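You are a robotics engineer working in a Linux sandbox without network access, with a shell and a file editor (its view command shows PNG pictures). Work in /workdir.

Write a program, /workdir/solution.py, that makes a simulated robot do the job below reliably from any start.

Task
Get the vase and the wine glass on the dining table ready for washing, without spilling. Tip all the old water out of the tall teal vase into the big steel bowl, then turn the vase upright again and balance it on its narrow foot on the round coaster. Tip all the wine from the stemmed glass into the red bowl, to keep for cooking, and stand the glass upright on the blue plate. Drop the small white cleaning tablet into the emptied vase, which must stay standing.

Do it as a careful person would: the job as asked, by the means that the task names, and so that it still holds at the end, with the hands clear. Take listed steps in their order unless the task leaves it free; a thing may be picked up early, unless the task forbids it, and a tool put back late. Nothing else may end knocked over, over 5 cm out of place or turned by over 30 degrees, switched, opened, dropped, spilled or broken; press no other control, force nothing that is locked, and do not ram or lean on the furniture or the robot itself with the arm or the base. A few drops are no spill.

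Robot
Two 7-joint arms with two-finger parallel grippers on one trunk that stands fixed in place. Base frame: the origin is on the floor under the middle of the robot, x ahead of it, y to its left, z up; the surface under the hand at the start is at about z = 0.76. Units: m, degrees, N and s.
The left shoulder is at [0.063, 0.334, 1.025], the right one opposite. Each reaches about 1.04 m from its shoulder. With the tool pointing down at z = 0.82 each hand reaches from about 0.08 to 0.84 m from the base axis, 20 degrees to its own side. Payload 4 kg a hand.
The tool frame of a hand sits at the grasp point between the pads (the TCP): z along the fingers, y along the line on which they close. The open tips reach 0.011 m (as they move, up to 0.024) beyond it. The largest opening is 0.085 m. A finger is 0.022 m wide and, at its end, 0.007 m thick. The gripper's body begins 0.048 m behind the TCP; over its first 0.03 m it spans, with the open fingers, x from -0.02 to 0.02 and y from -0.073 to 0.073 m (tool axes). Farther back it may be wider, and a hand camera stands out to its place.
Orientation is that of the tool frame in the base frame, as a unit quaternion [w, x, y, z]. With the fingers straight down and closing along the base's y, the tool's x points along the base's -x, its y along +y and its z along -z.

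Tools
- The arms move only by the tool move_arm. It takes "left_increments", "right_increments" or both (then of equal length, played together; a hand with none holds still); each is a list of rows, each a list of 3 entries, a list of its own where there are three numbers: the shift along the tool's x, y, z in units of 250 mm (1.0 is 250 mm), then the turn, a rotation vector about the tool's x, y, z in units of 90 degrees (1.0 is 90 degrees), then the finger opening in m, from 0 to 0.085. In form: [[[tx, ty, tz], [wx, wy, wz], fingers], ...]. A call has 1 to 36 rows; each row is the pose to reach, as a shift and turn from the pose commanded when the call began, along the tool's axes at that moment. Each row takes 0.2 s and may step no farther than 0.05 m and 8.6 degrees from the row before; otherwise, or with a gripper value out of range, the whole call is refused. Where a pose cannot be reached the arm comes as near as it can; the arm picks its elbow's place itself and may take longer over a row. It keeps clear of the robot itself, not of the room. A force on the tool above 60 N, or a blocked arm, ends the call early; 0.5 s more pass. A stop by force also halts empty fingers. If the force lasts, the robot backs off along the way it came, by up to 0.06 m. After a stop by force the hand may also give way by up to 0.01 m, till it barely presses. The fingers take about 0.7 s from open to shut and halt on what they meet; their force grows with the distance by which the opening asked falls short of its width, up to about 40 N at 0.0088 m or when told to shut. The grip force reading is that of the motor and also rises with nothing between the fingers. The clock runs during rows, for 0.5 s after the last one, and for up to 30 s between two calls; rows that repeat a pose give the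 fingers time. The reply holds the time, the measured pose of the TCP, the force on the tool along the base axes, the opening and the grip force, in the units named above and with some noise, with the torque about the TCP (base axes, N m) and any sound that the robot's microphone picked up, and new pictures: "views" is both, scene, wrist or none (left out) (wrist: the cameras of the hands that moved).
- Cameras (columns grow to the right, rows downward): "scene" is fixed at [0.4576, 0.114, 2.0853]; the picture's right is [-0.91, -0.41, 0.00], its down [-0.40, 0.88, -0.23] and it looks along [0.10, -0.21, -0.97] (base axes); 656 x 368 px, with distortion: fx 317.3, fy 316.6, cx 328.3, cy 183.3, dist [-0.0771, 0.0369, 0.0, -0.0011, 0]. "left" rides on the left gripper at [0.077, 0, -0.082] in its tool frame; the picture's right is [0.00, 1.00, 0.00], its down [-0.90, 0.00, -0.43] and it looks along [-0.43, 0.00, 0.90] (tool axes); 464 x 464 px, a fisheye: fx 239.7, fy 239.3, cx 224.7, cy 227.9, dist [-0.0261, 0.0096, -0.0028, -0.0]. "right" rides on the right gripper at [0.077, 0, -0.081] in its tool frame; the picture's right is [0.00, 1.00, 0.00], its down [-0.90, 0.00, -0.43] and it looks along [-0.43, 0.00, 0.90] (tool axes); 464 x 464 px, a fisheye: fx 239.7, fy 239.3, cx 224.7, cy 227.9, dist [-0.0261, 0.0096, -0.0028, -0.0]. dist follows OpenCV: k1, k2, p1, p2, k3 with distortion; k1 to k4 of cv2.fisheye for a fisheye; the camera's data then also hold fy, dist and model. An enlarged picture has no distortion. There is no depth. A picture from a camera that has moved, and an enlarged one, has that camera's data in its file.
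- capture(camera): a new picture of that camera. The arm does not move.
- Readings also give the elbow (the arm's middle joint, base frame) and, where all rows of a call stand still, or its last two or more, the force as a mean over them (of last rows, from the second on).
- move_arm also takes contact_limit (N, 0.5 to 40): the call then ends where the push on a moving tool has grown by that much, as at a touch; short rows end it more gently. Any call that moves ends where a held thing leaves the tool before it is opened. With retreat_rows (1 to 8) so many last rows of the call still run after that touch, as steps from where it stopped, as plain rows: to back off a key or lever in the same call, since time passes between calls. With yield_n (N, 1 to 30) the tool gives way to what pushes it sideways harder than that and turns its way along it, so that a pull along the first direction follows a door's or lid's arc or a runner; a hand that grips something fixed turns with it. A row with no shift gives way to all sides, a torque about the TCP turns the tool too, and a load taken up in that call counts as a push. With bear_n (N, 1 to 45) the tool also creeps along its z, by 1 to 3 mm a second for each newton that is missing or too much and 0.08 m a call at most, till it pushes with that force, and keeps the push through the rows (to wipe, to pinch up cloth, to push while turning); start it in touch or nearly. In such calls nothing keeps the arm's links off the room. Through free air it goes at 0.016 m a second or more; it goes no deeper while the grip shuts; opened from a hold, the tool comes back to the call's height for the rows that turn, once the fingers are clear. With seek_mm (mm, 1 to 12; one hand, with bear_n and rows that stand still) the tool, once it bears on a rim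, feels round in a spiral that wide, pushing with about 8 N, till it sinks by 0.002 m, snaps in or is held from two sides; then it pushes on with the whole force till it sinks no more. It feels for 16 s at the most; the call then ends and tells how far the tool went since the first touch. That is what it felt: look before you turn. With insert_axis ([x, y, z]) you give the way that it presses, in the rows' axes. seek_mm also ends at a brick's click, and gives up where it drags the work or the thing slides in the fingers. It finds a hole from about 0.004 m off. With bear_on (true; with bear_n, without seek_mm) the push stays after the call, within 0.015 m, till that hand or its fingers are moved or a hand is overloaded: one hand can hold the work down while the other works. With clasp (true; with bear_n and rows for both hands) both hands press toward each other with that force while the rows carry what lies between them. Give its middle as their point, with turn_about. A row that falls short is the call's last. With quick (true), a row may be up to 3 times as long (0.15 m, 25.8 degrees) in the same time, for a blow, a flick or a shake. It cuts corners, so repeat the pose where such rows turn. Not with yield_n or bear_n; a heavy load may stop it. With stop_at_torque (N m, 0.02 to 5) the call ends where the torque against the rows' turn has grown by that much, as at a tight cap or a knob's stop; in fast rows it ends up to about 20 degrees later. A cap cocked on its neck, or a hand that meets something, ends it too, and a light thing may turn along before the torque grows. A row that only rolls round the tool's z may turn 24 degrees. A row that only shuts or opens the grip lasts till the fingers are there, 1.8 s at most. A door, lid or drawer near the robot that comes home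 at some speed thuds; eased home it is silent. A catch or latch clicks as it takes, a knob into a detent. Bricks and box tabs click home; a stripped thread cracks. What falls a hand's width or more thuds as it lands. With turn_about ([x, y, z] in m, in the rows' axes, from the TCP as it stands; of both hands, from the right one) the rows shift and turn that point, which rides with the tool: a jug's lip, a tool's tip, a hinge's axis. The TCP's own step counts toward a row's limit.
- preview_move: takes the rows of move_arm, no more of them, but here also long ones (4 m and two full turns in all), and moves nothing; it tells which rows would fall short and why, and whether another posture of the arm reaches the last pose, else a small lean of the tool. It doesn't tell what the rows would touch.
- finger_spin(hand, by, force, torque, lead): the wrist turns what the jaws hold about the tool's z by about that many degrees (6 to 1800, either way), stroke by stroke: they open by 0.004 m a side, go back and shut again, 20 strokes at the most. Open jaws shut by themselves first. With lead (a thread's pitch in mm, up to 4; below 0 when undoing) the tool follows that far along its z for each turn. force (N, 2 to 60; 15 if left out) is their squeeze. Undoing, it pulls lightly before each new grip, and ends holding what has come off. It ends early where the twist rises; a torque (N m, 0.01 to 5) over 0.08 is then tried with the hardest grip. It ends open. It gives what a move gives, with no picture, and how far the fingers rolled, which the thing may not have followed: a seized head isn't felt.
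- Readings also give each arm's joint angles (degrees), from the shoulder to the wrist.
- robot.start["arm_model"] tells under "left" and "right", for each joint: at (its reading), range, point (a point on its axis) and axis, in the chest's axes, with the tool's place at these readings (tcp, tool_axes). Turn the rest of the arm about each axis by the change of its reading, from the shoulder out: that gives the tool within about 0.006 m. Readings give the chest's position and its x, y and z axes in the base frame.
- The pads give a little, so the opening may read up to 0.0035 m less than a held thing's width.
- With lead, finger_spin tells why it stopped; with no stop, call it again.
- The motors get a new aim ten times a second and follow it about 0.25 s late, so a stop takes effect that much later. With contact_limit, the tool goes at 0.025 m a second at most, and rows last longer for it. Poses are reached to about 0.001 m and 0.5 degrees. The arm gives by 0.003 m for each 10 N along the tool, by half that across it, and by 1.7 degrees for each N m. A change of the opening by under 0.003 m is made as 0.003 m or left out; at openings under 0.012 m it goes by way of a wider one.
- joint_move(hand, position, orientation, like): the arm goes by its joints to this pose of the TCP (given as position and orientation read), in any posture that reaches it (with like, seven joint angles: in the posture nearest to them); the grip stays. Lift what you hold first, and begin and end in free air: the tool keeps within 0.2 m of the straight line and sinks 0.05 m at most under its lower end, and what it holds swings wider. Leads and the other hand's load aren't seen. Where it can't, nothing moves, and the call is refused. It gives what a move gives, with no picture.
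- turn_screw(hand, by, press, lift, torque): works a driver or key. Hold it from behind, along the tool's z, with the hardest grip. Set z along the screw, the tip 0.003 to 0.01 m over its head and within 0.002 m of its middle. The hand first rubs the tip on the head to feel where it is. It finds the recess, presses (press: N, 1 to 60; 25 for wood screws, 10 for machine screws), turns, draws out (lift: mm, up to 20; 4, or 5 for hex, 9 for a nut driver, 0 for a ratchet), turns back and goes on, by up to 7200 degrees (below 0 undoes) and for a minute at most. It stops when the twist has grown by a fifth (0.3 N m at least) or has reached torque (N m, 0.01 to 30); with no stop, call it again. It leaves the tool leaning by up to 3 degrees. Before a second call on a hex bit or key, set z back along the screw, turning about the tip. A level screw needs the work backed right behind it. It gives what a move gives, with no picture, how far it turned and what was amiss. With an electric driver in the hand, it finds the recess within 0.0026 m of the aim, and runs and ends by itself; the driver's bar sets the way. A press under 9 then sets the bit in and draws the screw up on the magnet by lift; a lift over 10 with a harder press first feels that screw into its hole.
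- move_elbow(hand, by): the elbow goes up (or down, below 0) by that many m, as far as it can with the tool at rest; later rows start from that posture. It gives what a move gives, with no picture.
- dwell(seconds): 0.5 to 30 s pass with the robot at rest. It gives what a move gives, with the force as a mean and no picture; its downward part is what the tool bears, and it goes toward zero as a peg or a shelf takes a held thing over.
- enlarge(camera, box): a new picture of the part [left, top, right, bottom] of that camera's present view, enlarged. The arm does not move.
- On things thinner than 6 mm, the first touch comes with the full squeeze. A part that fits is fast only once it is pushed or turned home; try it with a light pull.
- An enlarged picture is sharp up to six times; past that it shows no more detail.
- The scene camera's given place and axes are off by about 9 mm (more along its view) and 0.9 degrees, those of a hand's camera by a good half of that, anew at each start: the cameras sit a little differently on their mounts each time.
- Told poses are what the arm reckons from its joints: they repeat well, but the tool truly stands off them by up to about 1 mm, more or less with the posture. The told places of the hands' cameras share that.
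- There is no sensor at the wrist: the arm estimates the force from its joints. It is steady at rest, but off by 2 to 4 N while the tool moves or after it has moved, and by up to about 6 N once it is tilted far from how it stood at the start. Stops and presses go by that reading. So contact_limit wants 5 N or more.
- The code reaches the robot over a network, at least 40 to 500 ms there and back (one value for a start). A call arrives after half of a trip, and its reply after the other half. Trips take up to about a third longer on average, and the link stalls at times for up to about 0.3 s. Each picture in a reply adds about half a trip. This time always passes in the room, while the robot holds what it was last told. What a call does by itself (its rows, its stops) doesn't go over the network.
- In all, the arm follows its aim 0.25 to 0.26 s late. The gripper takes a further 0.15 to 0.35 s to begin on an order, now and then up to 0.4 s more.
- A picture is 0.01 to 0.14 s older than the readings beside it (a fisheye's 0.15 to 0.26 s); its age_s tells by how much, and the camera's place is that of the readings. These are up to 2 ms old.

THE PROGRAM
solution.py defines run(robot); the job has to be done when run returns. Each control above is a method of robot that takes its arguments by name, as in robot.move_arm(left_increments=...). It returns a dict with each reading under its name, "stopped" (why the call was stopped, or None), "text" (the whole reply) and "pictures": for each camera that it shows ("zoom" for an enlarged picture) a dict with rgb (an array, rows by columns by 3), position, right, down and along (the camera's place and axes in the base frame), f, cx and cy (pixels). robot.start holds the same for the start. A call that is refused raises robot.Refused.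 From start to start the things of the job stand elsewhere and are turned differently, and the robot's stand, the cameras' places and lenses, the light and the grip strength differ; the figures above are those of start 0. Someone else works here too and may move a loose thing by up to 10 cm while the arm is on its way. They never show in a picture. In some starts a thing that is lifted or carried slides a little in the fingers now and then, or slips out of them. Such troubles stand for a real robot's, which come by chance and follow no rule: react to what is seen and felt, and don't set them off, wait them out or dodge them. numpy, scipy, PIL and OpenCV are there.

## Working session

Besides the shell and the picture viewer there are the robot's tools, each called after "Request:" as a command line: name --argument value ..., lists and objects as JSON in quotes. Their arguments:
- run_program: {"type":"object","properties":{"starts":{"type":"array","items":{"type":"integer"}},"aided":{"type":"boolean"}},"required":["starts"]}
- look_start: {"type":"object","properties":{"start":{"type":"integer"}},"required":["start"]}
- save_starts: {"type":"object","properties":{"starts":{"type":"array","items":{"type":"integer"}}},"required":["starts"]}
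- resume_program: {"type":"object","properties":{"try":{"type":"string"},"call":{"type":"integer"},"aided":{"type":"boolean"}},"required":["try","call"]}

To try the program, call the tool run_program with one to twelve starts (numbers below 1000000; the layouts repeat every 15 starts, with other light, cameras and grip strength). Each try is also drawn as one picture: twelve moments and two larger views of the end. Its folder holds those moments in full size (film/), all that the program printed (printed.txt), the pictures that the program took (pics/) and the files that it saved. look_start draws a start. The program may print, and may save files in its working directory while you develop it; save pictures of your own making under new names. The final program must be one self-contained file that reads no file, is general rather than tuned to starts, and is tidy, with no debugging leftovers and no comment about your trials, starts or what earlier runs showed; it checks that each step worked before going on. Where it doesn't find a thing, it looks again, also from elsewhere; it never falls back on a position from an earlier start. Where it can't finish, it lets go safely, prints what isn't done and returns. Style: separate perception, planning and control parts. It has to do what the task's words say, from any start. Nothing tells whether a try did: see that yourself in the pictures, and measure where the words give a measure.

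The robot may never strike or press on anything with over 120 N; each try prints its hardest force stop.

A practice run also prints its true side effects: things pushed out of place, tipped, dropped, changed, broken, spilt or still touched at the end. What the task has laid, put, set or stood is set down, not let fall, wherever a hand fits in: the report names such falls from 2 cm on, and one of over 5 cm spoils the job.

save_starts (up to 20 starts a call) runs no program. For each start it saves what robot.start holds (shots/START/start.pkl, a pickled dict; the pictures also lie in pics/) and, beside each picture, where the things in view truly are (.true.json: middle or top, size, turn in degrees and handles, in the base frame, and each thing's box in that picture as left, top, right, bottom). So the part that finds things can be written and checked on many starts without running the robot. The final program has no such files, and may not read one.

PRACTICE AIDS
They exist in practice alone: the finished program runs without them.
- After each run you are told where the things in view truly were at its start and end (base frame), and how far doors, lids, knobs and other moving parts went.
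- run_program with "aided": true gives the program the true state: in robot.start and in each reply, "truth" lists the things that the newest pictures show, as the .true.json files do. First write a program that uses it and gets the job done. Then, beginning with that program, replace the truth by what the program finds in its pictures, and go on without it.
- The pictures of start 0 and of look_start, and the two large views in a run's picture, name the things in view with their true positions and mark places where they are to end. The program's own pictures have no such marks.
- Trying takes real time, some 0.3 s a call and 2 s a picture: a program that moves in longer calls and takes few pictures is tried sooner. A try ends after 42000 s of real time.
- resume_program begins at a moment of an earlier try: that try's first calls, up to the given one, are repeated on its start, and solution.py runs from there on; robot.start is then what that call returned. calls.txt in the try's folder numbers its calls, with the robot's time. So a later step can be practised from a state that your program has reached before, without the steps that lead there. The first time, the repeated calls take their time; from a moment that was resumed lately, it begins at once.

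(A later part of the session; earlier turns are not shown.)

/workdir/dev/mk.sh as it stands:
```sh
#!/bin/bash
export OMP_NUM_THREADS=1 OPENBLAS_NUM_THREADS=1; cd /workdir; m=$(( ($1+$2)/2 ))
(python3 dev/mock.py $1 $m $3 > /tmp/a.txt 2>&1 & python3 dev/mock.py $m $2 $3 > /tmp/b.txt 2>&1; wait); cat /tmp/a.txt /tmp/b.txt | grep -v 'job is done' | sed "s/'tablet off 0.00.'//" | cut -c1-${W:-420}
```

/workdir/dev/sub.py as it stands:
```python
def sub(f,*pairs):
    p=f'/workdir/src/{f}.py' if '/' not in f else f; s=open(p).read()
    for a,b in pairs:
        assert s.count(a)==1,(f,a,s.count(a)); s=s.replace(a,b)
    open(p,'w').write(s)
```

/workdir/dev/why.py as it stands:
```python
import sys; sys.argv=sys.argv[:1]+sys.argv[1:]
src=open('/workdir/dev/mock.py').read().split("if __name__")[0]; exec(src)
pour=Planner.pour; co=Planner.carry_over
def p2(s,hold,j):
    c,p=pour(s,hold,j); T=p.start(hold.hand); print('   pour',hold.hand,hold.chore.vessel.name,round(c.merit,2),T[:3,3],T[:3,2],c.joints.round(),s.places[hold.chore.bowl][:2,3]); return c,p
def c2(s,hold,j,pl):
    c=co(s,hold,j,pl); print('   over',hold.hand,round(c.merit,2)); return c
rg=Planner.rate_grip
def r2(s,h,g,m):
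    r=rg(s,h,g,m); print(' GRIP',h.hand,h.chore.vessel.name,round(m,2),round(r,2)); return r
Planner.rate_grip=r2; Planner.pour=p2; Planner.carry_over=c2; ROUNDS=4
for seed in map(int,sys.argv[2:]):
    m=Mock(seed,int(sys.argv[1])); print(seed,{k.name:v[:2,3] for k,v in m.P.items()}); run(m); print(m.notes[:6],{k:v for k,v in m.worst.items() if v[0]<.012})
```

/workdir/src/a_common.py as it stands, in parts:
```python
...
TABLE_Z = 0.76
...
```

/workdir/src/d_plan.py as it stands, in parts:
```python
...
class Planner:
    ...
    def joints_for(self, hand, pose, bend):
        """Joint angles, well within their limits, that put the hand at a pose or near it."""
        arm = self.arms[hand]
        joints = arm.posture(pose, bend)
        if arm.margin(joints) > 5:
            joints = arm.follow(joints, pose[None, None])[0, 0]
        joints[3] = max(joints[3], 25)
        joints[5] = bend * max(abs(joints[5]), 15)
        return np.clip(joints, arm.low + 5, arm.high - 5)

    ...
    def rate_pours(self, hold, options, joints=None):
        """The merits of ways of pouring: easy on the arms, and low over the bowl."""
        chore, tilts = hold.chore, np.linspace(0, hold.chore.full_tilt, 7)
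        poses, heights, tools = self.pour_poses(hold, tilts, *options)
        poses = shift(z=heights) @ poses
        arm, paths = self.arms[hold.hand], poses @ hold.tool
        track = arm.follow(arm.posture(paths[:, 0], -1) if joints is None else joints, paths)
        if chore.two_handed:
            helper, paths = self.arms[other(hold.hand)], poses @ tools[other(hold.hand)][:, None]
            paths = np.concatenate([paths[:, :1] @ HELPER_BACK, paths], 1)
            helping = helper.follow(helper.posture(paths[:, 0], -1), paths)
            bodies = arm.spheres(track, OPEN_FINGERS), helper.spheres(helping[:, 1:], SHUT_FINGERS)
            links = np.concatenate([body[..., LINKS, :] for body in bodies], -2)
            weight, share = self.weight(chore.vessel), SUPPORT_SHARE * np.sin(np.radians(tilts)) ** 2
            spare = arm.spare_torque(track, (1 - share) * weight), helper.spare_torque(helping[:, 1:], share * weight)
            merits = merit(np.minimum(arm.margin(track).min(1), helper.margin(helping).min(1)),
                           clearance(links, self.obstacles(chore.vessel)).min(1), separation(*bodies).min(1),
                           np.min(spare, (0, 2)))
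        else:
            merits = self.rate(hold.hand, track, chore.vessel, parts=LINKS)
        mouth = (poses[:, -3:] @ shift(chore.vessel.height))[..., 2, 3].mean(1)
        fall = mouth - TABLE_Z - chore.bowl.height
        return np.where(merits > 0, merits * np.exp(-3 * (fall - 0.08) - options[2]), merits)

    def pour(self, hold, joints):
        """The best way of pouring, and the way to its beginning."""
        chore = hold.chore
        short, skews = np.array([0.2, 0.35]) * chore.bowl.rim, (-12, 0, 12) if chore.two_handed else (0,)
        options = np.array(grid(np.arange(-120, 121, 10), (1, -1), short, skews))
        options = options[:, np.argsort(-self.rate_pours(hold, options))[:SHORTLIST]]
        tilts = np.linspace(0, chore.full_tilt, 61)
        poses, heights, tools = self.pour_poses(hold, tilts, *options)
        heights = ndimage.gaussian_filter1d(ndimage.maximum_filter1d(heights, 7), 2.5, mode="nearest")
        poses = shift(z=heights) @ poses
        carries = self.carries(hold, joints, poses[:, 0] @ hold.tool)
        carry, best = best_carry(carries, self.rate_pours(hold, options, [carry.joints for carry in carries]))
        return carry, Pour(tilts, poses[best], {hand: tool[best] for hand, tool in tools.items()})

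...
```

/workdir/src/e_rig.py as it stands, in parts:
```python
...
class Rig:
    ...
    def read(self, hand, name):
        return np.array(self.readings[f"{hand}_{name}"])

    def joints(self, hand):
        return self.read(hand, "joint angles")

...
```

```bash
cd /workdir && grep -h "TRUTH MOVED" runs/*/printed.txt | awk '{print $3,$4}' | sed 's/\[.*//' | sort | uniq -c; grep "TRUTH MOVED" runs/0[23]*/printed.txt | cut -c1-150 | head -50; python3 dev/why.py 2 50 79 84 70 | grep -v "wine glass [-0-9]" | cut -c1-420
```

```text
     16 vase 
     58 wine glass
runs/021_start5/printed.txt:TRUTH MOVED vase [0.498, -0.185, 0.914] -> [0.499, -0.178, 0.912] tilt 0 at 158.2
runs/021_start5/printed.txt:TRUTH MOVED wine glass [0.41, -0.481, 0.865] -> [0.401, -0.488, 0.863] tilt 5 at 259.7
runs/021_start5/printed.txt:TRUTH MOVED wine glass [0.401, -0.488, 0.863] -> [0.396, -0.495, 0.86] tilt 0 at 262.7
runs/025_start11/printed.txt:TRUTH MOVED vase [0.673, -0.256, 0.914] -> [0.677, -0.261, 0.912] tilt 0 at 165.6
runs/029_start19/printed.txt:TRUTH MOVED vase [0.526, -0.115, 0.912] -> [0.52, -0.11, 0.912] tilt 0 at 175.2
runs/029_start22/printed.txt:TRUTH MOVED vase [0.403, -0.095, 0.913] -> [0.4, -0.106, 0.912] tilt 0 at 188.9
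runs/030_start19/printed.txt:TRUTH MOVED vase [0.533, -0.126, 0.914] -> [0.541, -0.132, 0.912] tilt 1 at 174.8
runs/030_start26/printed.txt:TRUTH MOVED vase [0.527, -0.019, 0.907] -> [0.534, -0.02, 0.906] tilt 1 at 244.0
runs/030_start26/printed.txt:TRUTH MOVED wine glass [0.467, -0.265, 0.855] -> [0.464, -0.27, 0.857] tilt 4 at 305.2
runs/030_start26/printed.txt:TRUTH MOVED wine glass [0.463, -0.273, 0.858] -> [0.466, -0.262, 0.855] tilt 0 at 360.1
runs/030_start26/printed.txt:TRUTH MOVED vase [0.673, -0.26, 0.914] -> [0.676, -0.267, 0.912] tilt 0 at 373.5
runs/030_start26/printed.txt:TRUTH MOVED wine glass [0.466, -0.264, 0.856] -> [0.466, -0.274, 0.858] tilt 7 at 426.8
runs/030_start26/printed.txt:TRUTH MOVED wine glass [0.466, -0.274, 0.858] -> [0.469, -0.306, 0.86] tilt 25 at 430.6
runs/030_start26/printed.txt:TRUTH MOVED wine glass [0.468, -0.306, 0.86] -> [0.468, -0.292, 0.86] tilt 17 at 437.4
runs/030_start26/printed.txt:TRUTH MOVED vase [0.478, -0.211, 0.928] -> [0.478, -0.2, 0.923] tilt 1 at 442.8
runs/030_start26/printed.txt:TRUTH MOVED wine glass [0.468, -0.292, 0.86] -> [0.467, -0.284, 0.86] tilt 12 at 442.8
runs/030_start26/printed.txt:TRUTH MOVED vase [0.478, -0.2, 0.923] -> [0.474, -0.191, 0.905] tilt 0 at 447.3
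runs/030_start26/printed.txt:TRUTH MOVED wine glass [0.462, -0.279, 0.857] -> [0.464, -0.273, 0.855] tilt 0 at 490.2
runs/030_start26/printed.txt:TRUTH MOVED wine glass [0.463, -0.277, 0.856] -> [0.461, -0.288, 0.859] tilt 9 at 564.6
runs/030_start26/printed.txt:TRUTH MOVED wine glass [0.462, -0.28, 0.857] -> [0.464, -0.274, 0.855] tilt 0 at 613.0
runs/030_start28/printed.txt:TRUTH MOVED vase [0.464, -0.072, 0.915] -> [0.476, -0.074, 0.912] tilt 0 at 158.0
runs/030_start29/printed.txt:TRUTH MOVED wine glass [0.691, -0.513, 0.863] -> [0.69, -0.507, 0.863] tilt 2 at 267.2
runs/030_start29/printed.txt:TRUTH MOVED wine glass [0.69, -0.508, 0.863] -> [0.689, -0.515, 0.863] tilt 2 at 267.2
runs/030_start29/printed.txt:TRUTH MOVED wine glass [0.689, -0.515, 0.863] -> [0.686, -0.507, 0.863] tilt 2 at 267.2
runs/030_start29/printed.txt:TRUTH MOVED wine glass [0.686, -0.508, 0.863] -> [0.692, -0.512, 0.863] tilt 2 at 277.1
runs/030_start29/printed.txt:TRUTH MOVED wine glass [0.692, -0.512, 0.863] -> [0.685, -0.512, 0.863] tilt 2 at 277.1
runs/030_start29/printed.txt:TRUTH MOVED wine glass [0.689, -0.515, 0.863] -> [0.687, -0.507, 0.863] tilt 2 at 280.2
runs/030_start29/printed.txt:TRUTH MOVED wine glass [0.687, -0.507, 0.863] -> [0.69, -0.514, 0.863] tilt 2 at 280.2
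runs/030_start29/printed.txt:TRUTH MOVED wine glass [0.685, -0.513, 0.863] -> [0.687, -0.507, 0.863] tilt 2 at 285.6
runs/030_start29/printed.txt:TRUTH MOVED wine glass [0.691, -0.508, 0.863] -> [0.686, -0.514, 0.863] tilt 2 at 291.6
runs/030_start29/printed.txt:TRUTH MOVED wine glass [0.686, -0.514, 0.863] -> [0.687, -0.507, 0.863] tilt 2 at 294.4
runs/030_start29/printed.txt:TRUTH MOVED wine glass [0.687, -0.507, 0.863] -> [0.687, -0.514, 0.863] tilt 2 at 312.5
runs/030_start29/printed.txt:TRUTH MOVED wine glass [0.687, -0.514, 0.863] -> [0.69, -0.507, 0.863] tilt 2 at 315.4
runs/030_start29/printed.txt:TRUTH MOVED wine glass [0.687, -0.507, 0.863] -> [0.686, -0.514, 0.863] tilt 2 at 325.7
runs/030_start29/printed.txt:TRUTH MOVED wine glass [0.686, -0.514, 0.863] -> [0.687, -0.507, 0.863] tilt 2 at 330.4
runs/030_start29/printed.txt:TRUTH MOVED wine glass [0.691, -0.509, 0.863] -> [0.686, -0.514, 0.863] tilt 2 at 336.7
runs/030_start29/printed.txt:TRUTH MOVED wine glass [0.686, -0.514, 0.863] -> [0.685, -0.508, 0.863] tilt 2 at 339.6
runs/030_start29/printed.txt:TRUTH MOVED wine glass [0.685, -0.508, 0.863] -> [0.69, -0.514, 0.863] tilt 2 at 342.2
runs/030_start29/printed.txt:TRUTH MOVED wine glass [0.69, -0.514, 0.863] -> [0.691, -0.508, 0.863] tilt 2 at 349.8
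runs/030_start29/printed.txt:TRUTH MOVED wine glass [0.691, -0.508, 0.863] -> [0.685, -0.513, 0.863] tilt 2 at 353.6
runs/030_start29/printed.txt:TRUTH MOVED wine glass [0.69, -0.507, 0.863] -> [0.69, -0.515, 0.863] tilt 2 at 361.8
runs/030_start29/printed.txt:TRUTH MOVED wine glass [0.691, -0.514, 0.863] -> [0.684, -0.511, 0.863] tilt 2 at 369.6
runs/030_start29/printed.txt:TRUTH MOVED wine glass [0.684, -0.511, 0.863] -> [0.692, -0.51, 0.863] tilt 2 at 369.6
runs/030_start29/printed.txt:TRUTH MOVED wine glass [0.692, -0.51, 0.863] -> [0.686, -0.514, 0.863] tilt 2 at 369.6
runs/030_start29/printed.txt:TRUTH MOVED wine glass [0.691, -0.514, 0.863] -> [0.69, -0.507, 0.863] tilt 2 at 376.5
runs/030_start29/printed.txt:TRUTH MOVED wine glass [0.69, -0.507, 0.863] -> [0.687, -0.515, 0.863] tilt 2 at 379.4
runs/030_start29/printed.txt:TRUTH MOVED wine glass [0.685, -0.51, 0.863] -> [0.692, -0.51, 0.863] tilt 2 at 385.4
runs/030_start29/printed.txt:TRUTH MOVED wine glass [0.69, -0.514, 0.863] -> [0.688, -0.507, 0.863] tilt 2 at 397.8
runs/030_start29/printed.txt:TRUTH MOVED wine glass [0.684, -0.511, 0.863] -> [0.692, -0.51, 0.863] tilt 2 at 406.4
runs/030_start29/printed.txt:TRUTH MOVED wine glass [0.685, -0.513, 0.863] -> [0.69, -0.508, 0.863] tilt 2 at 423.3
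50 {'vase': array([0.684, 0.25 ]), 'steel bowl': array([ 0.832, -0.047]), 'coaster': array([ 0.411, -0.088]), 'wine glass': array([ 0.599, -0.24 ]), 'red bowl': array([ 0.812, -0.365]), 'blue plate': array([ 0.486, -0.411]), 'tablet': array([0.483, 0.242])}
   pour left vase -0.3 [ 0.505 -0.107  1.235] [ 0.174 -0.985  0.   ] [ -7.  26. -36. 102.  79. -53. -47.] [ 0.832 -0.047]
   over left 1.02
 GRIP left vase 0.98 -0.13
   pour left vase -0.27 [ 0.505 -0.107  1.295] [ 0.174 -0.985  0.   ] [  7.  18. -15.  97.  80. -60. -61.] [ 0.832 -0.047]
   over left 1.01
 GRIP left vase 0.98 -0.09
   pour right vase 0.06 [0.52  0.068 1.074] [0.342 0.94  0.   ] [ 14.  37.  -3. 121.  56. -75. -17.] [ 0.832 -0.047]
   over right 0.9
 GRIP right vase -0.25 -0.18
   pour right vase -1.02 [0.505 0.012 1.13 ] [0.174 0.985 0.   ] [  -5.  118.   14. -114.  101.  -77.  182.] [ 0.832 -0.047]
   over right -1.0
 GRIP right vase -1.0 -1.32
   pour left vase -0.27 [ 0.505 -0.107  1.295] [ 0.174 -0.985  0.   ] [  5.  19. -19.  97.  80. -58. -61.] [ 0.832 -0.047]
   over left 1.01
   over left -0.25
   over left -0.51
   over right 0.81
   over right 0.74
A step did not work: the steel bowl has been moved
   over left -0.25
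   over left -0.51
   over right 0.81
   over right 0.8
   over right 0.82
['SHORT left empty>tip_out_with_help>tip_out [   3.   77.  -11.   38.   93.  -71. -182.]', 'moved steel bowl in close_in', 'tablet off 0.002'] {}
79 {'vase': array([0.564, 0.064]), 'steel bowl': array([ 0.807, -0.146]), 'coaster': array([ 0.55 , -0.092]), 'wine glass': array([ 0.523, -0.27 ]), 'red bowl': array([ 0.713, -0.543]), 'blue plate': array([ 0.44 , -0.533]), 'tablet': array([0.629, 0.239])}
   pour left vase -0.08 [ 0.481 -0.206  1.264] [ 0.174 -0.985  0.   ] [ 12.  25. -28.  96.  70. -44. -48.] [ 0.807 -0.146]
   over left 1.02
 GRIP left vase 0.96 0.11
   pour left vase -0.08 [ 0.481 -0.206  1.264] [ 0.174 -0.985  0.   ] [ 24.  23. -11.  96.  68. -50. -52.] [ 0.807 -0.146]
   over left 1.02
 GRIP left vase 0.96 0.11
   pour right vase 0.68 [ 0.496 -0.031  1.074] [0.342 0.94  0.   ] [  4.  34.   4. 128.  69. -86. -17.] [ 0.807 -0.146]
   over right 0.99
 GRIP right vase 0.98 0.95
   pour right vase 0.69 [ 0.496 -0.031  1.074] [0.342 0.94  0.   ] [  3.  34.   2. 128.  69. -85. -17.] [ 0.807 -0.146]
   over right 0.99
 GRIP right vase 0.89 0.94
A step did not work: the steel bowl has been moved
   pour left vase -0.56 [ 0.558 -0.12   1.214] [ 0. -1.  0.] [  0.  38. -27.  83.  93. -63. -59.] [ 0.89  -0.118]
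   over left 1.02
 GRIP left vase 0.96 -0.42
   pour left vase -0.54 [ 0.582 -0.066  1.244] [-0.174 -0.985  0.   ] [  7.  42.  -5.  65.  93. -89. -73.] [ 0.89  -0.118]
   over left 1.01
 GRIP left vase 0.96 -0.4
   pour right vase -0.49 [ 0.579 -0.003  1.074] [0.342 0.94  0.   ] [  4.  39.  -2. 112.  68. -78. -26.] [ 0.89  -0.118]
   over right 1.01
 GRIP right vase 0.98 -0.34
   pour right vase -0.5 [ 0.579 -0.003  1.074] [0.342 0.94  0.   ] [  6.  39.   1. 113.  68. -79. -26.] [ 0.89  -0.118]
   over right 1.01
 GRIP right vase 0.89 -0.36
   pour right vase -0.49 [ 0.579 -0.003  1.074] [0.342 0.94  0.   ] [  6.  39.   2. 113.  67. -80. -27.] [ 0.89  -0.118]
A step did not work: the left hand fell short by 0.064 m and 0 degrees
   over right 1.02
   over left 1.02
 GRIP left vase 0.98 1.18
   over left 1.02
 GRIP left vase 0.98 1.17
   over right 0.99
 GRIP right vase 0.99 1.18
   over right 1.01
 GRIP right vase 0.94 1.13
   over right 1.0
   over left -0.28
   over left -0.18
   over right 0.82
   over right 0.83
   over right 0.83
Not done: dropping the tablet into the vase
['moved steel bowl in close_in>travel', 'SHORT right empty>tip_out_with_help>tip_out [  -5.   77.    1.   36.   83.  -77. -183.]', 'SHORT left empty>tip_out_with_help [   3.  103.    0.   -0.   94. -106.   13.]', 'moved red bowl in take_stock>clear_hands>park>travel', 'moved steel bowl in take_stock>clear_hands>park>travel'] {'room': (-0.072, 'empty>tip_out_with_help>travel>reach', 83), 'thing': (-0.006, 'empty>tip_o
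84 {'vase': array([0.566, 0.042]), 'steel bowl': array([ 0.812, -0.156]), 'coaster': array([ 0.543, -0.157]), 'wine glass': array([ 0.575, -0.296]), 'red bowl': array([ 0.694, -0.492]), 'blue plate': array([ 0.431, -0.479]), 'tablet': array([0.598, 0.196])}
   pour left vase -0.2 [ 0.485 -0.216  1.265] [ 0.174 -0.985  0.   ] [  9.  27. -35.  94.  71. -40. -47.] [ 0.812 -0.156]
   over left 1.02
 GRIP left vase 0.97 -0.03
   pour left vase -0.18 [ 0.485 -0.216  1.265] [ 0.174 -0.985  0.   ] [ 26.  24. -10.  95.  68. -50. -52.] [ 0.812 -0.156]
   over left 1.02
 GRIP left vase 0.97 -0.0
   pour right vase 0.64 [ 0.5   -0.041  1.074] [0.342 0.94  0.   ] [  4.  34.   6. 128.  71. -87. -18.] [ 0.812 -0.156]
   over right 0.99
 GRIP right vase 0.98 0.9
   pour right vase 0.64 [ 0.5   -0.041  1.074] [0.342 0.94  0.   ] [  2.  34.   3. 128.  71. -86. -18.] [ 0.812 -0.156]
   over right 0.99
 GRIP right vase 0.94 0.9
A step did not work: the steel bowl has been moved
   pour left vase -0.65 [ 0.545 -0.129  1.233] [-0.174 -0.985  0.   ] [ -4.  46. -39.  71. 110. -66. -71.] [ 0.873 -0.184]
   over left 1.02
 GRIP left vase 0.97 -0.51
   pour left vase -0.57 [ 0.564 -0.132  1.263] [-0.174 -0.985  0.   ] [ 13.  41.  -5.  64.  92. -82. -75.] [ 0.873 -0.184]
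   over left 1.02
 GRIP left vase 0.97 -0.43
   pour right vase -0.6 [ 0.579 -0.075  1.13 ] [0.342 0.94  0.   ] [-11.  33.  -8. 110.  80. -77. -36.] [ 0.873 -0.184]
   over right 1.0
 GRIP right vase 0.98 -0.46
   pour right vase -0.56 [ 0.541 -0.182  1.148] [0. 1. 0.] [ -14.   39.    7.   91.  100. -108.  -48.] [ 0.873 -0.184]
   over right 0.79
 GRIP right vase 0.94 -0.44
   pour left vase -0.57 [ 0.564 -0.132  1.263] [-0.174 -0.985  0.   ] [ 11.  41.  -9.  63.  94. -81. -75.] [ 0.873 -0.184]
A step did not work: the left arm cannot take the vase there
   pour left vase -0.53 [ 0.545 -0.129  1.245] [-0.174 -0.985  0.   ] [ -5.  46. -43.  70. 113. -64. -74.] [ 0.873 -0.184]
   over left 1.02
 GRIP left vase 0.97 -0.38
   pour left vase -0.49 [ 0.545 -0.129  1.245] [-0.174 -0.985  0.   ] [ 13.  39.  -6.  71.  91. -82. -70.] [ 0.873 -0.184]
   over left 1.02
 GRIP left vase 0.97 -0.34
   pour right vase -0.6 [ 0.579 -0.075  1.13 ] [0.342 0.94  0.   ] [-11.  33.  -8. 110.  80. -77. -36.] [ 0.873 -0.184]
   over right 1.0
 GRIP right vase 0.98 -0.46
   pour right vase -0.61 [ 0.579 -0.075  1.074] [0.342 0.94  0.   ] [ -2.  39.   4. 113.  76. -85. -28.] [ 0.873 -0.184]
   over right 1.01
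 GRIP right vase 0.92 -0.47
   pour left vase -0.5 [ 0.545 -0.129  1.245] [-0.174 -0.985  0.   ] [ 11.  40. -10.  71.  93. -80. -70.] [ 0.873 -0.184]
A step did not work: the left hand fell short by 0.041 m and 10 degrees
   over left 1.02
   pour left vase -0.53 [ 0.545 -0.129  1.245] [-0.174 -0.985  0.   ] [ -7.  48. -49.  70. 118. -62. -75.] [ 0.873 -0.184]
   over left 1.01
 GRIP left vase 0.98 -0.39
   pour left vase -0.49 [ 0.545 -0.129  1.245] [-0.174 -0.985  0.   ] [ 14.  39.  -4.  71.  90. -83. -70.] [ 0.873 -0.184]
   over left 1.02
 GRIP left vase 0.98 -0.34
   pour right vase -0.6 [ 0.579 -0.075  1.13 ] [0.342 0.94  0.   ] [-13.  33. -11. 110.  80. -76. -35.] [ 0.873 -0.184]
   over right 0.99
 GRIP right vase 0.98 -0.46
   pour right vase -0.6 [ 0.579 -0.075  1.074] [0.342 0.94  0.   ] [ -3.  39.   2. 112.  76. -84. -28.] [ 0.873 -0.184]
   over right 1.01
 GRIP right vase 0.93 -0.47
   pour left vase -0.49 [ 0.545 -0.129  1.245] [-0.174 -0.985  0.   ] [ 12.  39.  -8.  71.  92. -81. -70.] [ 0.873 -0.184]
A step did not work: the left hand fell short by 0.041 m and 10 degrees
   over left 1.01
Not done: tipping the vase out into the steel bowl
Not done: standing the vase on the coaster
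Not done: tipping the wine glass out into the red bowl
Not done: standing the wine glass on the blue plate
Not done: dropping the tablet into the vase
['moved steel bowl in close_in', 'moved wine glass in take_stock>clear_hands>put_back>set_down>let_go', 'SHORT left empty>tip_out_with_help>tip_out [  14.   74.   -5.   10.   96.  -85. -141.]', 'SHORT left empty>tip_out_with_help>tip_out [  14.   73.   -4.   10.   94.  -85. -141.]'] {'torque': (0.009, 'empty>tip_out_with_help>tip_out left', 286)}
70 {'vase': array([0.66 , 0.236]), 'steel bowl': array([ 0.844, -0.043]), 'coaster': array([ 0.386, -0.064]), 'wine glass': array([ 0.67 , -0.215]), 'red bowl': array([ 0.824, -0.388]), 'blue plate': array([ 0.495, -0.403]), 'tablet': array([0.494, 0.231])}
   pour left vase -0.43 [ 0.532 -0.159  1.265] [ 0.342 -0.94   0.   ] [ 16.  21. -16.  99.  62. -45. -46.] [ 0.844 -0.043]
   over left 1.01
 GRIP left vase 0.98 -0.28
   pour left vase -0.44 [ 0.532 -0.159  1.265] [ 0.342 -0.94   0.   ] [ -1.  25. -41.  99.  62. -35. -38.] [ 0.844 -0.043]
   over left 1.02
 GRIP left vase 0.97 -0.28
   pour right vase 0.17 [0.532 0.072 1.074] [0.342 0.94  0.   ] [ 15.  37.  -3. 118.  56. -74. -19.] [ 0.844 -0.043]
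   over right 0.87
 GRIP right vase 0.61 0.34
   pour right vase -0.6 [0.532 0.072 1.074] [0.342 0.94  0.   ] [ 10.  38. -10. 118.  57. -71. -17.] [ 0.844 -0.043]
   over right 0.94
 GRIP right vase -0.98 -1.04
A step did not work: the steel bowl has been moved
   pour right vase -0.58 [0.58  0.104 1.074] [0.342 0.94  0.   ] [ 17.  41.  -3. 108.  56. -69. -24.] [ 0.891 -0.011]
A step did not work: the right arm cannot take the vase there
   pour left vase 0.07 [ 0.534 -0.071  1.264] [ 0.342 -0.94   0.   ] [  6.  17. -14. 105.  70. -56. -51.] [0.845 0.045]
   over left 1.01
 GRIP left vase 0.98 0.28
   pour left vase 0.07 [ 0.534 -0.071  1.264] [ 0.342 -0.94   0.   ] [ -4.  18. -27. 105.  71. -52. -49.] [0.845 0.045]
   over left 1.02
 GRIP left vase 0.97 0.27
   pour right vase -0.4 [0.534 0.16  1.074] [0.342 0.94  0.   ] [ 24.  40.  -6. 112.  46. -66. -17.] [0.845 0.045]
   over right 0.89
 GRIP right vase 0.6 -0.29
   pour right vase -0.67 [0.534 0.16  1.074] [0.342 0.94  0.   ] [ 18.  41. -14. 111.  46. -63. -14.] [0.845 0.045]
   over right 0.95
 GRIP right vase -0.98 -1.05
   pour left vase 0.07 [ 0.534 -0.071  1.264] [ 0.342 -0.94   0.   ] [  2.  17. -18. 105.  70. -54. -50.] [0.845 0.045]
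   over left 1.01
   over left -0.29
   over left -0.45
   over right 0.82
   over right 0.51
   over right 0.82
Not done: dropping the tablet into the vase
['moved steel bowl in close_in', 'moved steel bowl in take_stock>clear_hands>park>travel'] {}
```

```bash
cd /workdir && python3 - <<'E'
exec(open('dev/sub.py').read())
sub('d_plan',
("merits * np.exp(-3 * (fall - 0.08) - options[2]), merits)","merits * np.exp(-3 * (fall - 0.08) - 3 * off_middle ** 4), merits)"),
("        fall = mouth - TABLE_Z - chore.bowl.height\n","        fall, off_middle = mouth - TABLE_Z - chore.bowl.height, options[2] / chore.bowl.rim\n"),
("np.array([0.2, 0.35]) * chore.bowl.rim","np.array([0.2, 0.35, 0.55]) * chore.bowl.rim"))
E
dev/mk.sh 0 15 0;  python3 dev/why.py 2 50 79 84 | grep -v "wine glass [-0-9]\|over" | cut -c1-520
```

```text
0 t 391 calls 104 pics 107 cpu 11 vase tilt 120 h 0.11/0.09/0.08 off 0.052 wine tilt 125 h 0.11/0.09/0.07 off 0.021 {} []
1 t 359 calls 99 pics 107 cpu 11 vase tilt 120 h 0.10/0.09/0.08 off 0.052 wine tilt 125 h 0.11/0.09/0.07 off 0.021 {} []
2 t 386 calls 103 pics 107 cpu 10 vase tilt 120 h 0.10/0.09/0.08 off 0.053 wine tilt 125 h 0.11/0.09/0.07 off 0.021 {} []
3 t 361 calls 100 pics 107 cpu 10 vase tilt 120 h 0.10/0.09/0.08 off 0.052 wine tilt 125 h 0.11/0.09/0.07 off 0.021 {} []
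4 t 389 calls 103 pics 107 cpu 11 vase tilt 120 h 0.10/0.09/0.08 off 0.052 wine tilt 125 h 0.11/0.09/0.07 off 0.021 {} []
5 t 377 calls 102 pics 107 cpu 10 vase tilt 120 h 0.10/0.09/0.08 off 0.073 wine tilt 125 h 0.11/0.09/0.07 off 0.021 {} []
6 t 425 calls 108 pics 107 cpu 11 vase tilt 120 h 0.09/0.09/0.08 off 0.097 wine tilt 125 h 0.11/0.09/0.07 off 0.021 {} []
7 t 378 calls 102 pics 107 cpu 11 vase tilt 120 h 0.10/0.09/0.08 off 0.073 wine tilt 125 h 0.11/0.09/0.07 off 0.021 {} []
8 t 387 calls 101 pics 107 cpu 10 vase tilt 120 h 0.10/0.09/0.08 off 0.052 wine tilt 125 h 0.11/0.09/0.07 off 0.021 {} []
9 t 381 calls 103 pics 107 cpu 10 vase tilt 120 h 0.25/0.20/0.14 off 0.096 wine tilt 125 h 0.11/0.09/0.07 off 0.021 {} []
10 t 378 calls 102 pics 107 cpu 11 vase tilt 120 h 0.23/0.16/0.11 off 0.098 wine tilt 125 h 0.11/0.09/0.07 off 0.021 {} []
11 t 416 calls 107 pics 107 cpu 11 vase tilt 120 h 0.09/0.09/0.08 off 0.097 wine tilt 125 h 0.11/0.09/0.07 off 0.021 {} []
12 t 380 calls 102 pics 107 cpu 10 vase tilt 120 h 0.20/0.15/0.09 off 0.052 wine tilt 125 h 0.12/0.09/0.07 off 0.021 {} []
13 t 390 calls 104 pics 107 cpu 11 vase tilt 120 h 0.09/0.09/0.08 off 0.071 wine tilt 125 h 0.11/0.09/0.07 off 0.021 {} []
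14 t 372 calls 101 pics 107 cpu 10 vase tilt 120 h 0.10/0.09/0.08 off 0.073 wine tilt 125 h 0.11/0.09/0.07 off 0.021 {} []
50 {'vase': array([0.684, 0.25 ]), 'steel bowl': array([ 0.832, -0.047]), 'coaster': array([ 0.411, -0.088]), 'wine glass': array([ 0.599, -0.24 ]), 'red bowl': array([ 0.812, -0.365]), 'blue plate': array([ 0.486, -0.411]), 'tablet': array([0.483, 0.242])}
   pour left vase 0.17 [ 0.48  -0.111  1.264] [ 0.174 -0.985  0.   ] [ -7.  21. -36. 103.  78. -53. -51.] [ 0.832 -0.047]
 GRIP left vase 0.98 0.39
   pour left vase 0.2 [ 0.48  -0.111  1.264] [ 0.174 -0.985  0.   ] [  8.  18. -16. 104.  75. -60. -53.] [ 0.832 -0.047]
 GRIP left vase 0.98 0.42
   pour right vase 0.06 [0.497 0.077 1.074] [0.342 0.94  0.   ] [ 16.  35.  -4. 125.  53. -76. -15.] [ 0.832 -0.047]
 GRIP right vase -0.25 -0.18
   pour right vase -1.02 [0.48  0.017 1.13 ] [0.174 0.985 0.   ] [  -4.  118.   15. -119.  103.  -77.  177.] [ 0.832 -0.047]
 GRIP right vase -1.0 -1.32
   pour left vase 0.2 [ 0.48  -0.111  1.264] [ 0.174 -0.985  0.   ] [  5.  18. -20. 104.  76. -58. -53.] [ 0.832 -0.047]
A step did not work: the steel bowl has been moved
['moved steel bowl in close_in', 'tablet off 0.002'] {}
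79 {'vase': array([0.564, 0.064]), 'steel bowl': array([ 0.807, -0.146]), 'coaster': array([ 0.55 , -0.092]), 'wine glass': array([ 0.523, -0.27 ]), 'red bowl': array([ 0.713, -0.543]), 'blue plate': array([ 0.44 , -0.533]), 'tablet': array([0.629, 0.239])}
   pour left vase -0.07 [ 0.456 -0.21   1.264] [ 0.174 -0.985  0.   ] [ 16.  22. -25.  99.  66. -45. -46.] [ 0.807 -0.146]
 GRIP left vase 0.96 0.12
   pour left vase -0.07 [ 0.456 -0.21   1.264] [ 0.174 -0.985  0.   ] [ 25.  21. -12. 100.  65. -49. -49.] [ 0.807 -0.146]
 GRIP left vase 0.96 0.12
   pour right vase 0.68 [ 0.496 -0.031  1.074] [0.342 0.94  0.   ] [  4.  34.   4. 128.  69. -86. -17.] [ 0.807 -0.146]
 GRIP right vase 0.98 0.95
   pour right vase 0.69 [ 0.496 -0.031  1.074] [0.342 0.94  0.   ] [  3.  34.   2. 128.  69. -85. -17.] [ 0.807 -0.146]
 GRIP right vase 0.89 0.94
A step did not work: the steel bowl has been moved
   pour left vase -0.56 [ 0.558 -0.12   1.214] [ 0. -1.  0.] [  0.  38. -27.  83.  93. -63. -59.] [ 0.89  -0.118]
 GRIP left vase 0.96 -0.42
   pour left vase -0.54 [ 0.582 -0.066  1.244] [-0.174 -0.985  0.   ] [  7.  42.  -5.  65.  93. -89. -73.] [ 0.89  -0.118]
 GRIP left vase 0.96 -0.4
   pour right vase -0.49 [0.555 0.006 1.074] [0.342 0.94  0.   ] [  6.  38.  -1. 117.  66. -79. -23.] [ 0.89  -0.118]
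 GRIP right vase 0.98 -0.34
   pour right vase -0.49 [0.555 0.006 1.074] [0.342 0.94  0.   ] [  7.  38.   1. 117.  66. -79. -23.] [ 0.89  -0.118]
 GRIP right vase 0.89 -0.35
   pour right vase -0.49 [0.555 0.006 1.074] [0.342 0.94  0.   ] [  9.  38.   3. 117.  65. -81. -24.] [ 0.89  -0.118]
['moved steel bowl in close_in>travel', 'moved red bowl in take_stock>clear_hands>park>travel', 'moved steel bowl in take_stock>clear_hands>park>travel', 'tablet off 0.003'] {'room': (-0.012, 'empty>tip_out_with_help>travel>reach', 83), 'thing': (-0.002, 'empty>tip_out_with_help>travel>reach left tablet', 83)}
84 {'vase': array([0.566, 0.042]), 'steel bowl': array([ 0.812, -0.156]), 'coaster': array([ 0.543, -0.157]), 'wine glass': array([ 0.575, -0.296]), 'red bowl': array([ 0.694, -0.492]), 'blue plate': array([ 0.431, -0.479]), 'tablet': array([0.598, 0.196])}
   pour left vase -0.15 [ 0.46  -0.22   1.265] [ 0.174 -0.985  0.   ] [ 13.  24. -31.  97.  67. -41. -45.] [ 0.812 -0.156]
 GRIP left vase 0.97 0.03
   pour left vase -0.15 [ 0.46  -0.22   1.265] [ 0.174 -0.985  0.   ] [ 27.  21. -11.  98.  65. -48. -49.] [ 0.812 -0.156]
 GRIP left vase 0.97 0.03
   pour right vase 0.64 [ 0.5   -0.041  1.074] [0.342 0.94  0.   ] [  4.  34.   6. 128.  71. -87. -18.] [ 0.812 -0.156]
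 GRIP right vase 0.98 0.9
   pour right vase 0.64 [ 0.5   -0.041  1.074] [0.342 0.94  0.   ] [  2.  34.   3. 128.  71. -86. -18.] [ 0.812 -0.156]
 GRIP right vase 0.94 0.9
A step did not work: the steel bowl has been moved
   pour left vase -0.61 [ 0.536 -0.064  1.227] [-0.342 -0.94   0.   ] [ -7.  50. -39.  63. 118. -82. -76.] [ 0.873 -0.184]
 GRIP left vase 0.97 -0.48
   pour left vase -0.56 [ 0.536 -0.064  1.227] [-0.342 -0.94   0.   ] [  7.  44.  -6.  64.  96. -97. -71.] [ 0.873 -0.184]
 GRIP left vase 0.97 -0.42
   pour right vase 0.16 [ 0.538 -0.06   1.13 ] [0.342 0.94  0.   ] [ -7.  29.  -6. 118.  77. -78. -31.] [ 0.873 -0.184]
 GRIP right vase 0.98 0.38
   pour right vase 0.15 [ 0.538 -0.06   1.13 ] [0.342 0.94  0.   ] [ -0.  29.   4. 119.  75. -83. -32.] [ 0.873 -0.184]
 GRIP right vase 0.94 0.25
   pour right vase 0.16 [ 0.538 -0.06   1.13 ] [0.342 0.94  0.   ] [ -4.  29.  -1. 118.  76. -81. -32.] [ 0.873 -0.184]
['moved steel bowl in close_in', 'tablet off 0.003'] {}
```

```bash
cd /workdir && python3 - <<'E'
exec(open('dev/sub.py').read())
sub('d_plan',
("- 3 * off_middle ** 4)","- (1.8 * off_middle) ** 8)"),
("        joints[3] = max(joints[3], 25)\n","        joints[[1, 3]] += np.multiply((-0.5, 1), max(0, 25 - joints[3]))\n"),
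('"""The merits of ways of pouring: easy on the arms, and low over the bowl."""','"""The merits of ways of pouring: easy on the arms, and low over the bowl\'s middle."""'))
E
dev/mk.sh 0 15 0;  python3 dev/why.py 2 50 79 84 | grep -v "wine glass [-0-9]\|over\|GRIP\|pour" | cut -c1-520
```

```text
0 t 391 calls 104 pics 107 cpu 11 vase tilt 120 h 0.11/0.09/0.08 off 0.052 wine tilt 125 h 0.11/0.09/0.07 off 0.021 {} []
1 t 359 calls 99 pics 107 cpu 11 vase tilt 120 h 0.10/0.09/0.08 off 0.052 wine tilt 125 h 0.11/0.09/0.07 off 0.021 {} []
2 t 386 calls 103 pics 107 cpu 11 vase tilt 120 h 0.10/0.09/0.08 off 0.053 wine tilt 125 h 0.11/0.09/0.07 off 0.021 {} []
3 t 363 calls 100 pics 107 cpu 11 vase tilt 120 h 0.10/0.09/0.08 off 0.052 wine tilt 125 h 0.11/0.09/0.07 off 0.021 {} []
4 t 389 calls 103 pics 107 cpu 11 vase tilt 120 h 0.10/0.09/0.08 off 0.052 wine tilt 125 h 0.11/0.09/0.07 off 0.021 {} []
5 t 377 calls 102 pics 107 cpu 11 vase tilt 120 h 0.10/0.09/0.08 off 0.073 wine tilt 125 h 0.11/0.09/0.07 off 0.021 {} []
6 t 422 calls 106 pics 107 cpu 12 vase tilt 120 h 0.10/0.09/0.08 off 0.073 wine tilt 125 h 0.11/0.09/0.07 off 0.021 {} []
7 t 379 calls 102 pics 107 cpu 11 vase tilt 120 h 0.10/0.09/0.08 off 0.073 wine tilt 125 h 0.11/0.09/0.07 off 0.021 {} []
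8 t 387 calls 101 pics 107 cpu 11 vase tilt 120 h 0.10/0.09/0.08 off 0.052 wine tilt 125 h 0.11/0.09/0.07 off 0.021 {} []
9 t 380 calls 101 pics 107 cpu 11 vase tilt 120 h 0.26/0.21/0.15 off 0.071 wine tilt 125 h 0.11/0.09/0.07 off 0.021 {} []
10 t 378 calls 102 pics 107 cpu 11 vase tilt 120 h 0.23/0.16/0.11 off 0.098 wine tilt 125 h 0.11/0.09/0.07 off 0.021 {} []
11 t 420 calls 107 pics 107 cpu 11 vase tilt 120 h 0.10/0.09/0.08 off 0.073 wine tilt 125 h 0.11/0.09/0.07 off 0.021 {} []
12 t 382 calls 102 pics 107 cpu 11 vase tilt 120 h 0.20/0.15/0.09 off 0.052 wine tilt 125 h 0.12/0.09/0.07 off 0.021 {} []
13 t 392 calls 104 pics 107 cpu 11 vase tilt 120 h 0.09/0.09/0.08 off 0.071 wine tilt 125 h 0.11/0.09/0.07 off 0.021 {} []
14 t 373 calls 101 pics 107 cpu 12 vase tilt 120 h 0.10/0.09/0.08 off 0.073 wine tilt 125 h 0.11/0.09/0.07 off 0.021 {} []
50 {'vase': array([0.684, 0.25 ]), 'steel bowl': array([ 0.832, -0.047]), 'coaster': array([ 0.411, -0.088]), 'wine glass': array([ 0.599, -0.24 ]), 'red bowl': array([ 0.812, -0.365]), 'blue plate': array([ 0.486, -0.411]), 'tablet': array([0.483, 0.242])}
A step did not work: the steel bowl has been moved
['moved steel bowl in close_in', 'tablet off 0.002'] {}
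79 {'vase': array([0.564, 0.064]), 'steel bowl': array([ 0.807, -0.146]), 'coaster': array([ 0.55 , -0.092]), 'wine glass': array([ 0.523, -0.27 ]), 'red bowl': array([ 0.713, -0.543]), 'blue plate': array([ 0.44 , -0.533]), 'tablet': array([0.629, 0.239])}
A step did not work: the steel bowl has been moved
['moved steel bowl in close_in>travel', 'moved red bowl in take_stock>clear_hands>park>travel', 'moved steel bowl in take_stock>clear_hands>park>travel', 'tablet off 0.003'] {}
84 {'vase': array([0.566, 0.042]), 'steel bowl': array([ 0.812, -0.156]), 'coaster': array([ 0.543, -0.157]), 'wine glass': array([ 0.575, -0.296]), 'red bowl': array([ 0.694, -0.492]), 'blue plate': array([ 0.431, -0.479]), 'tablet': array([0.598, 0.196])}
A step did not work: the steel bowl has been moved
['moved steel bowl in close_in', 'tablet off 0.003'] {}
```

```bash
cd /workdir && dev/build.sh src/f_job.py dev/log.py dev/notruth.py
```

```text
(no output)
```

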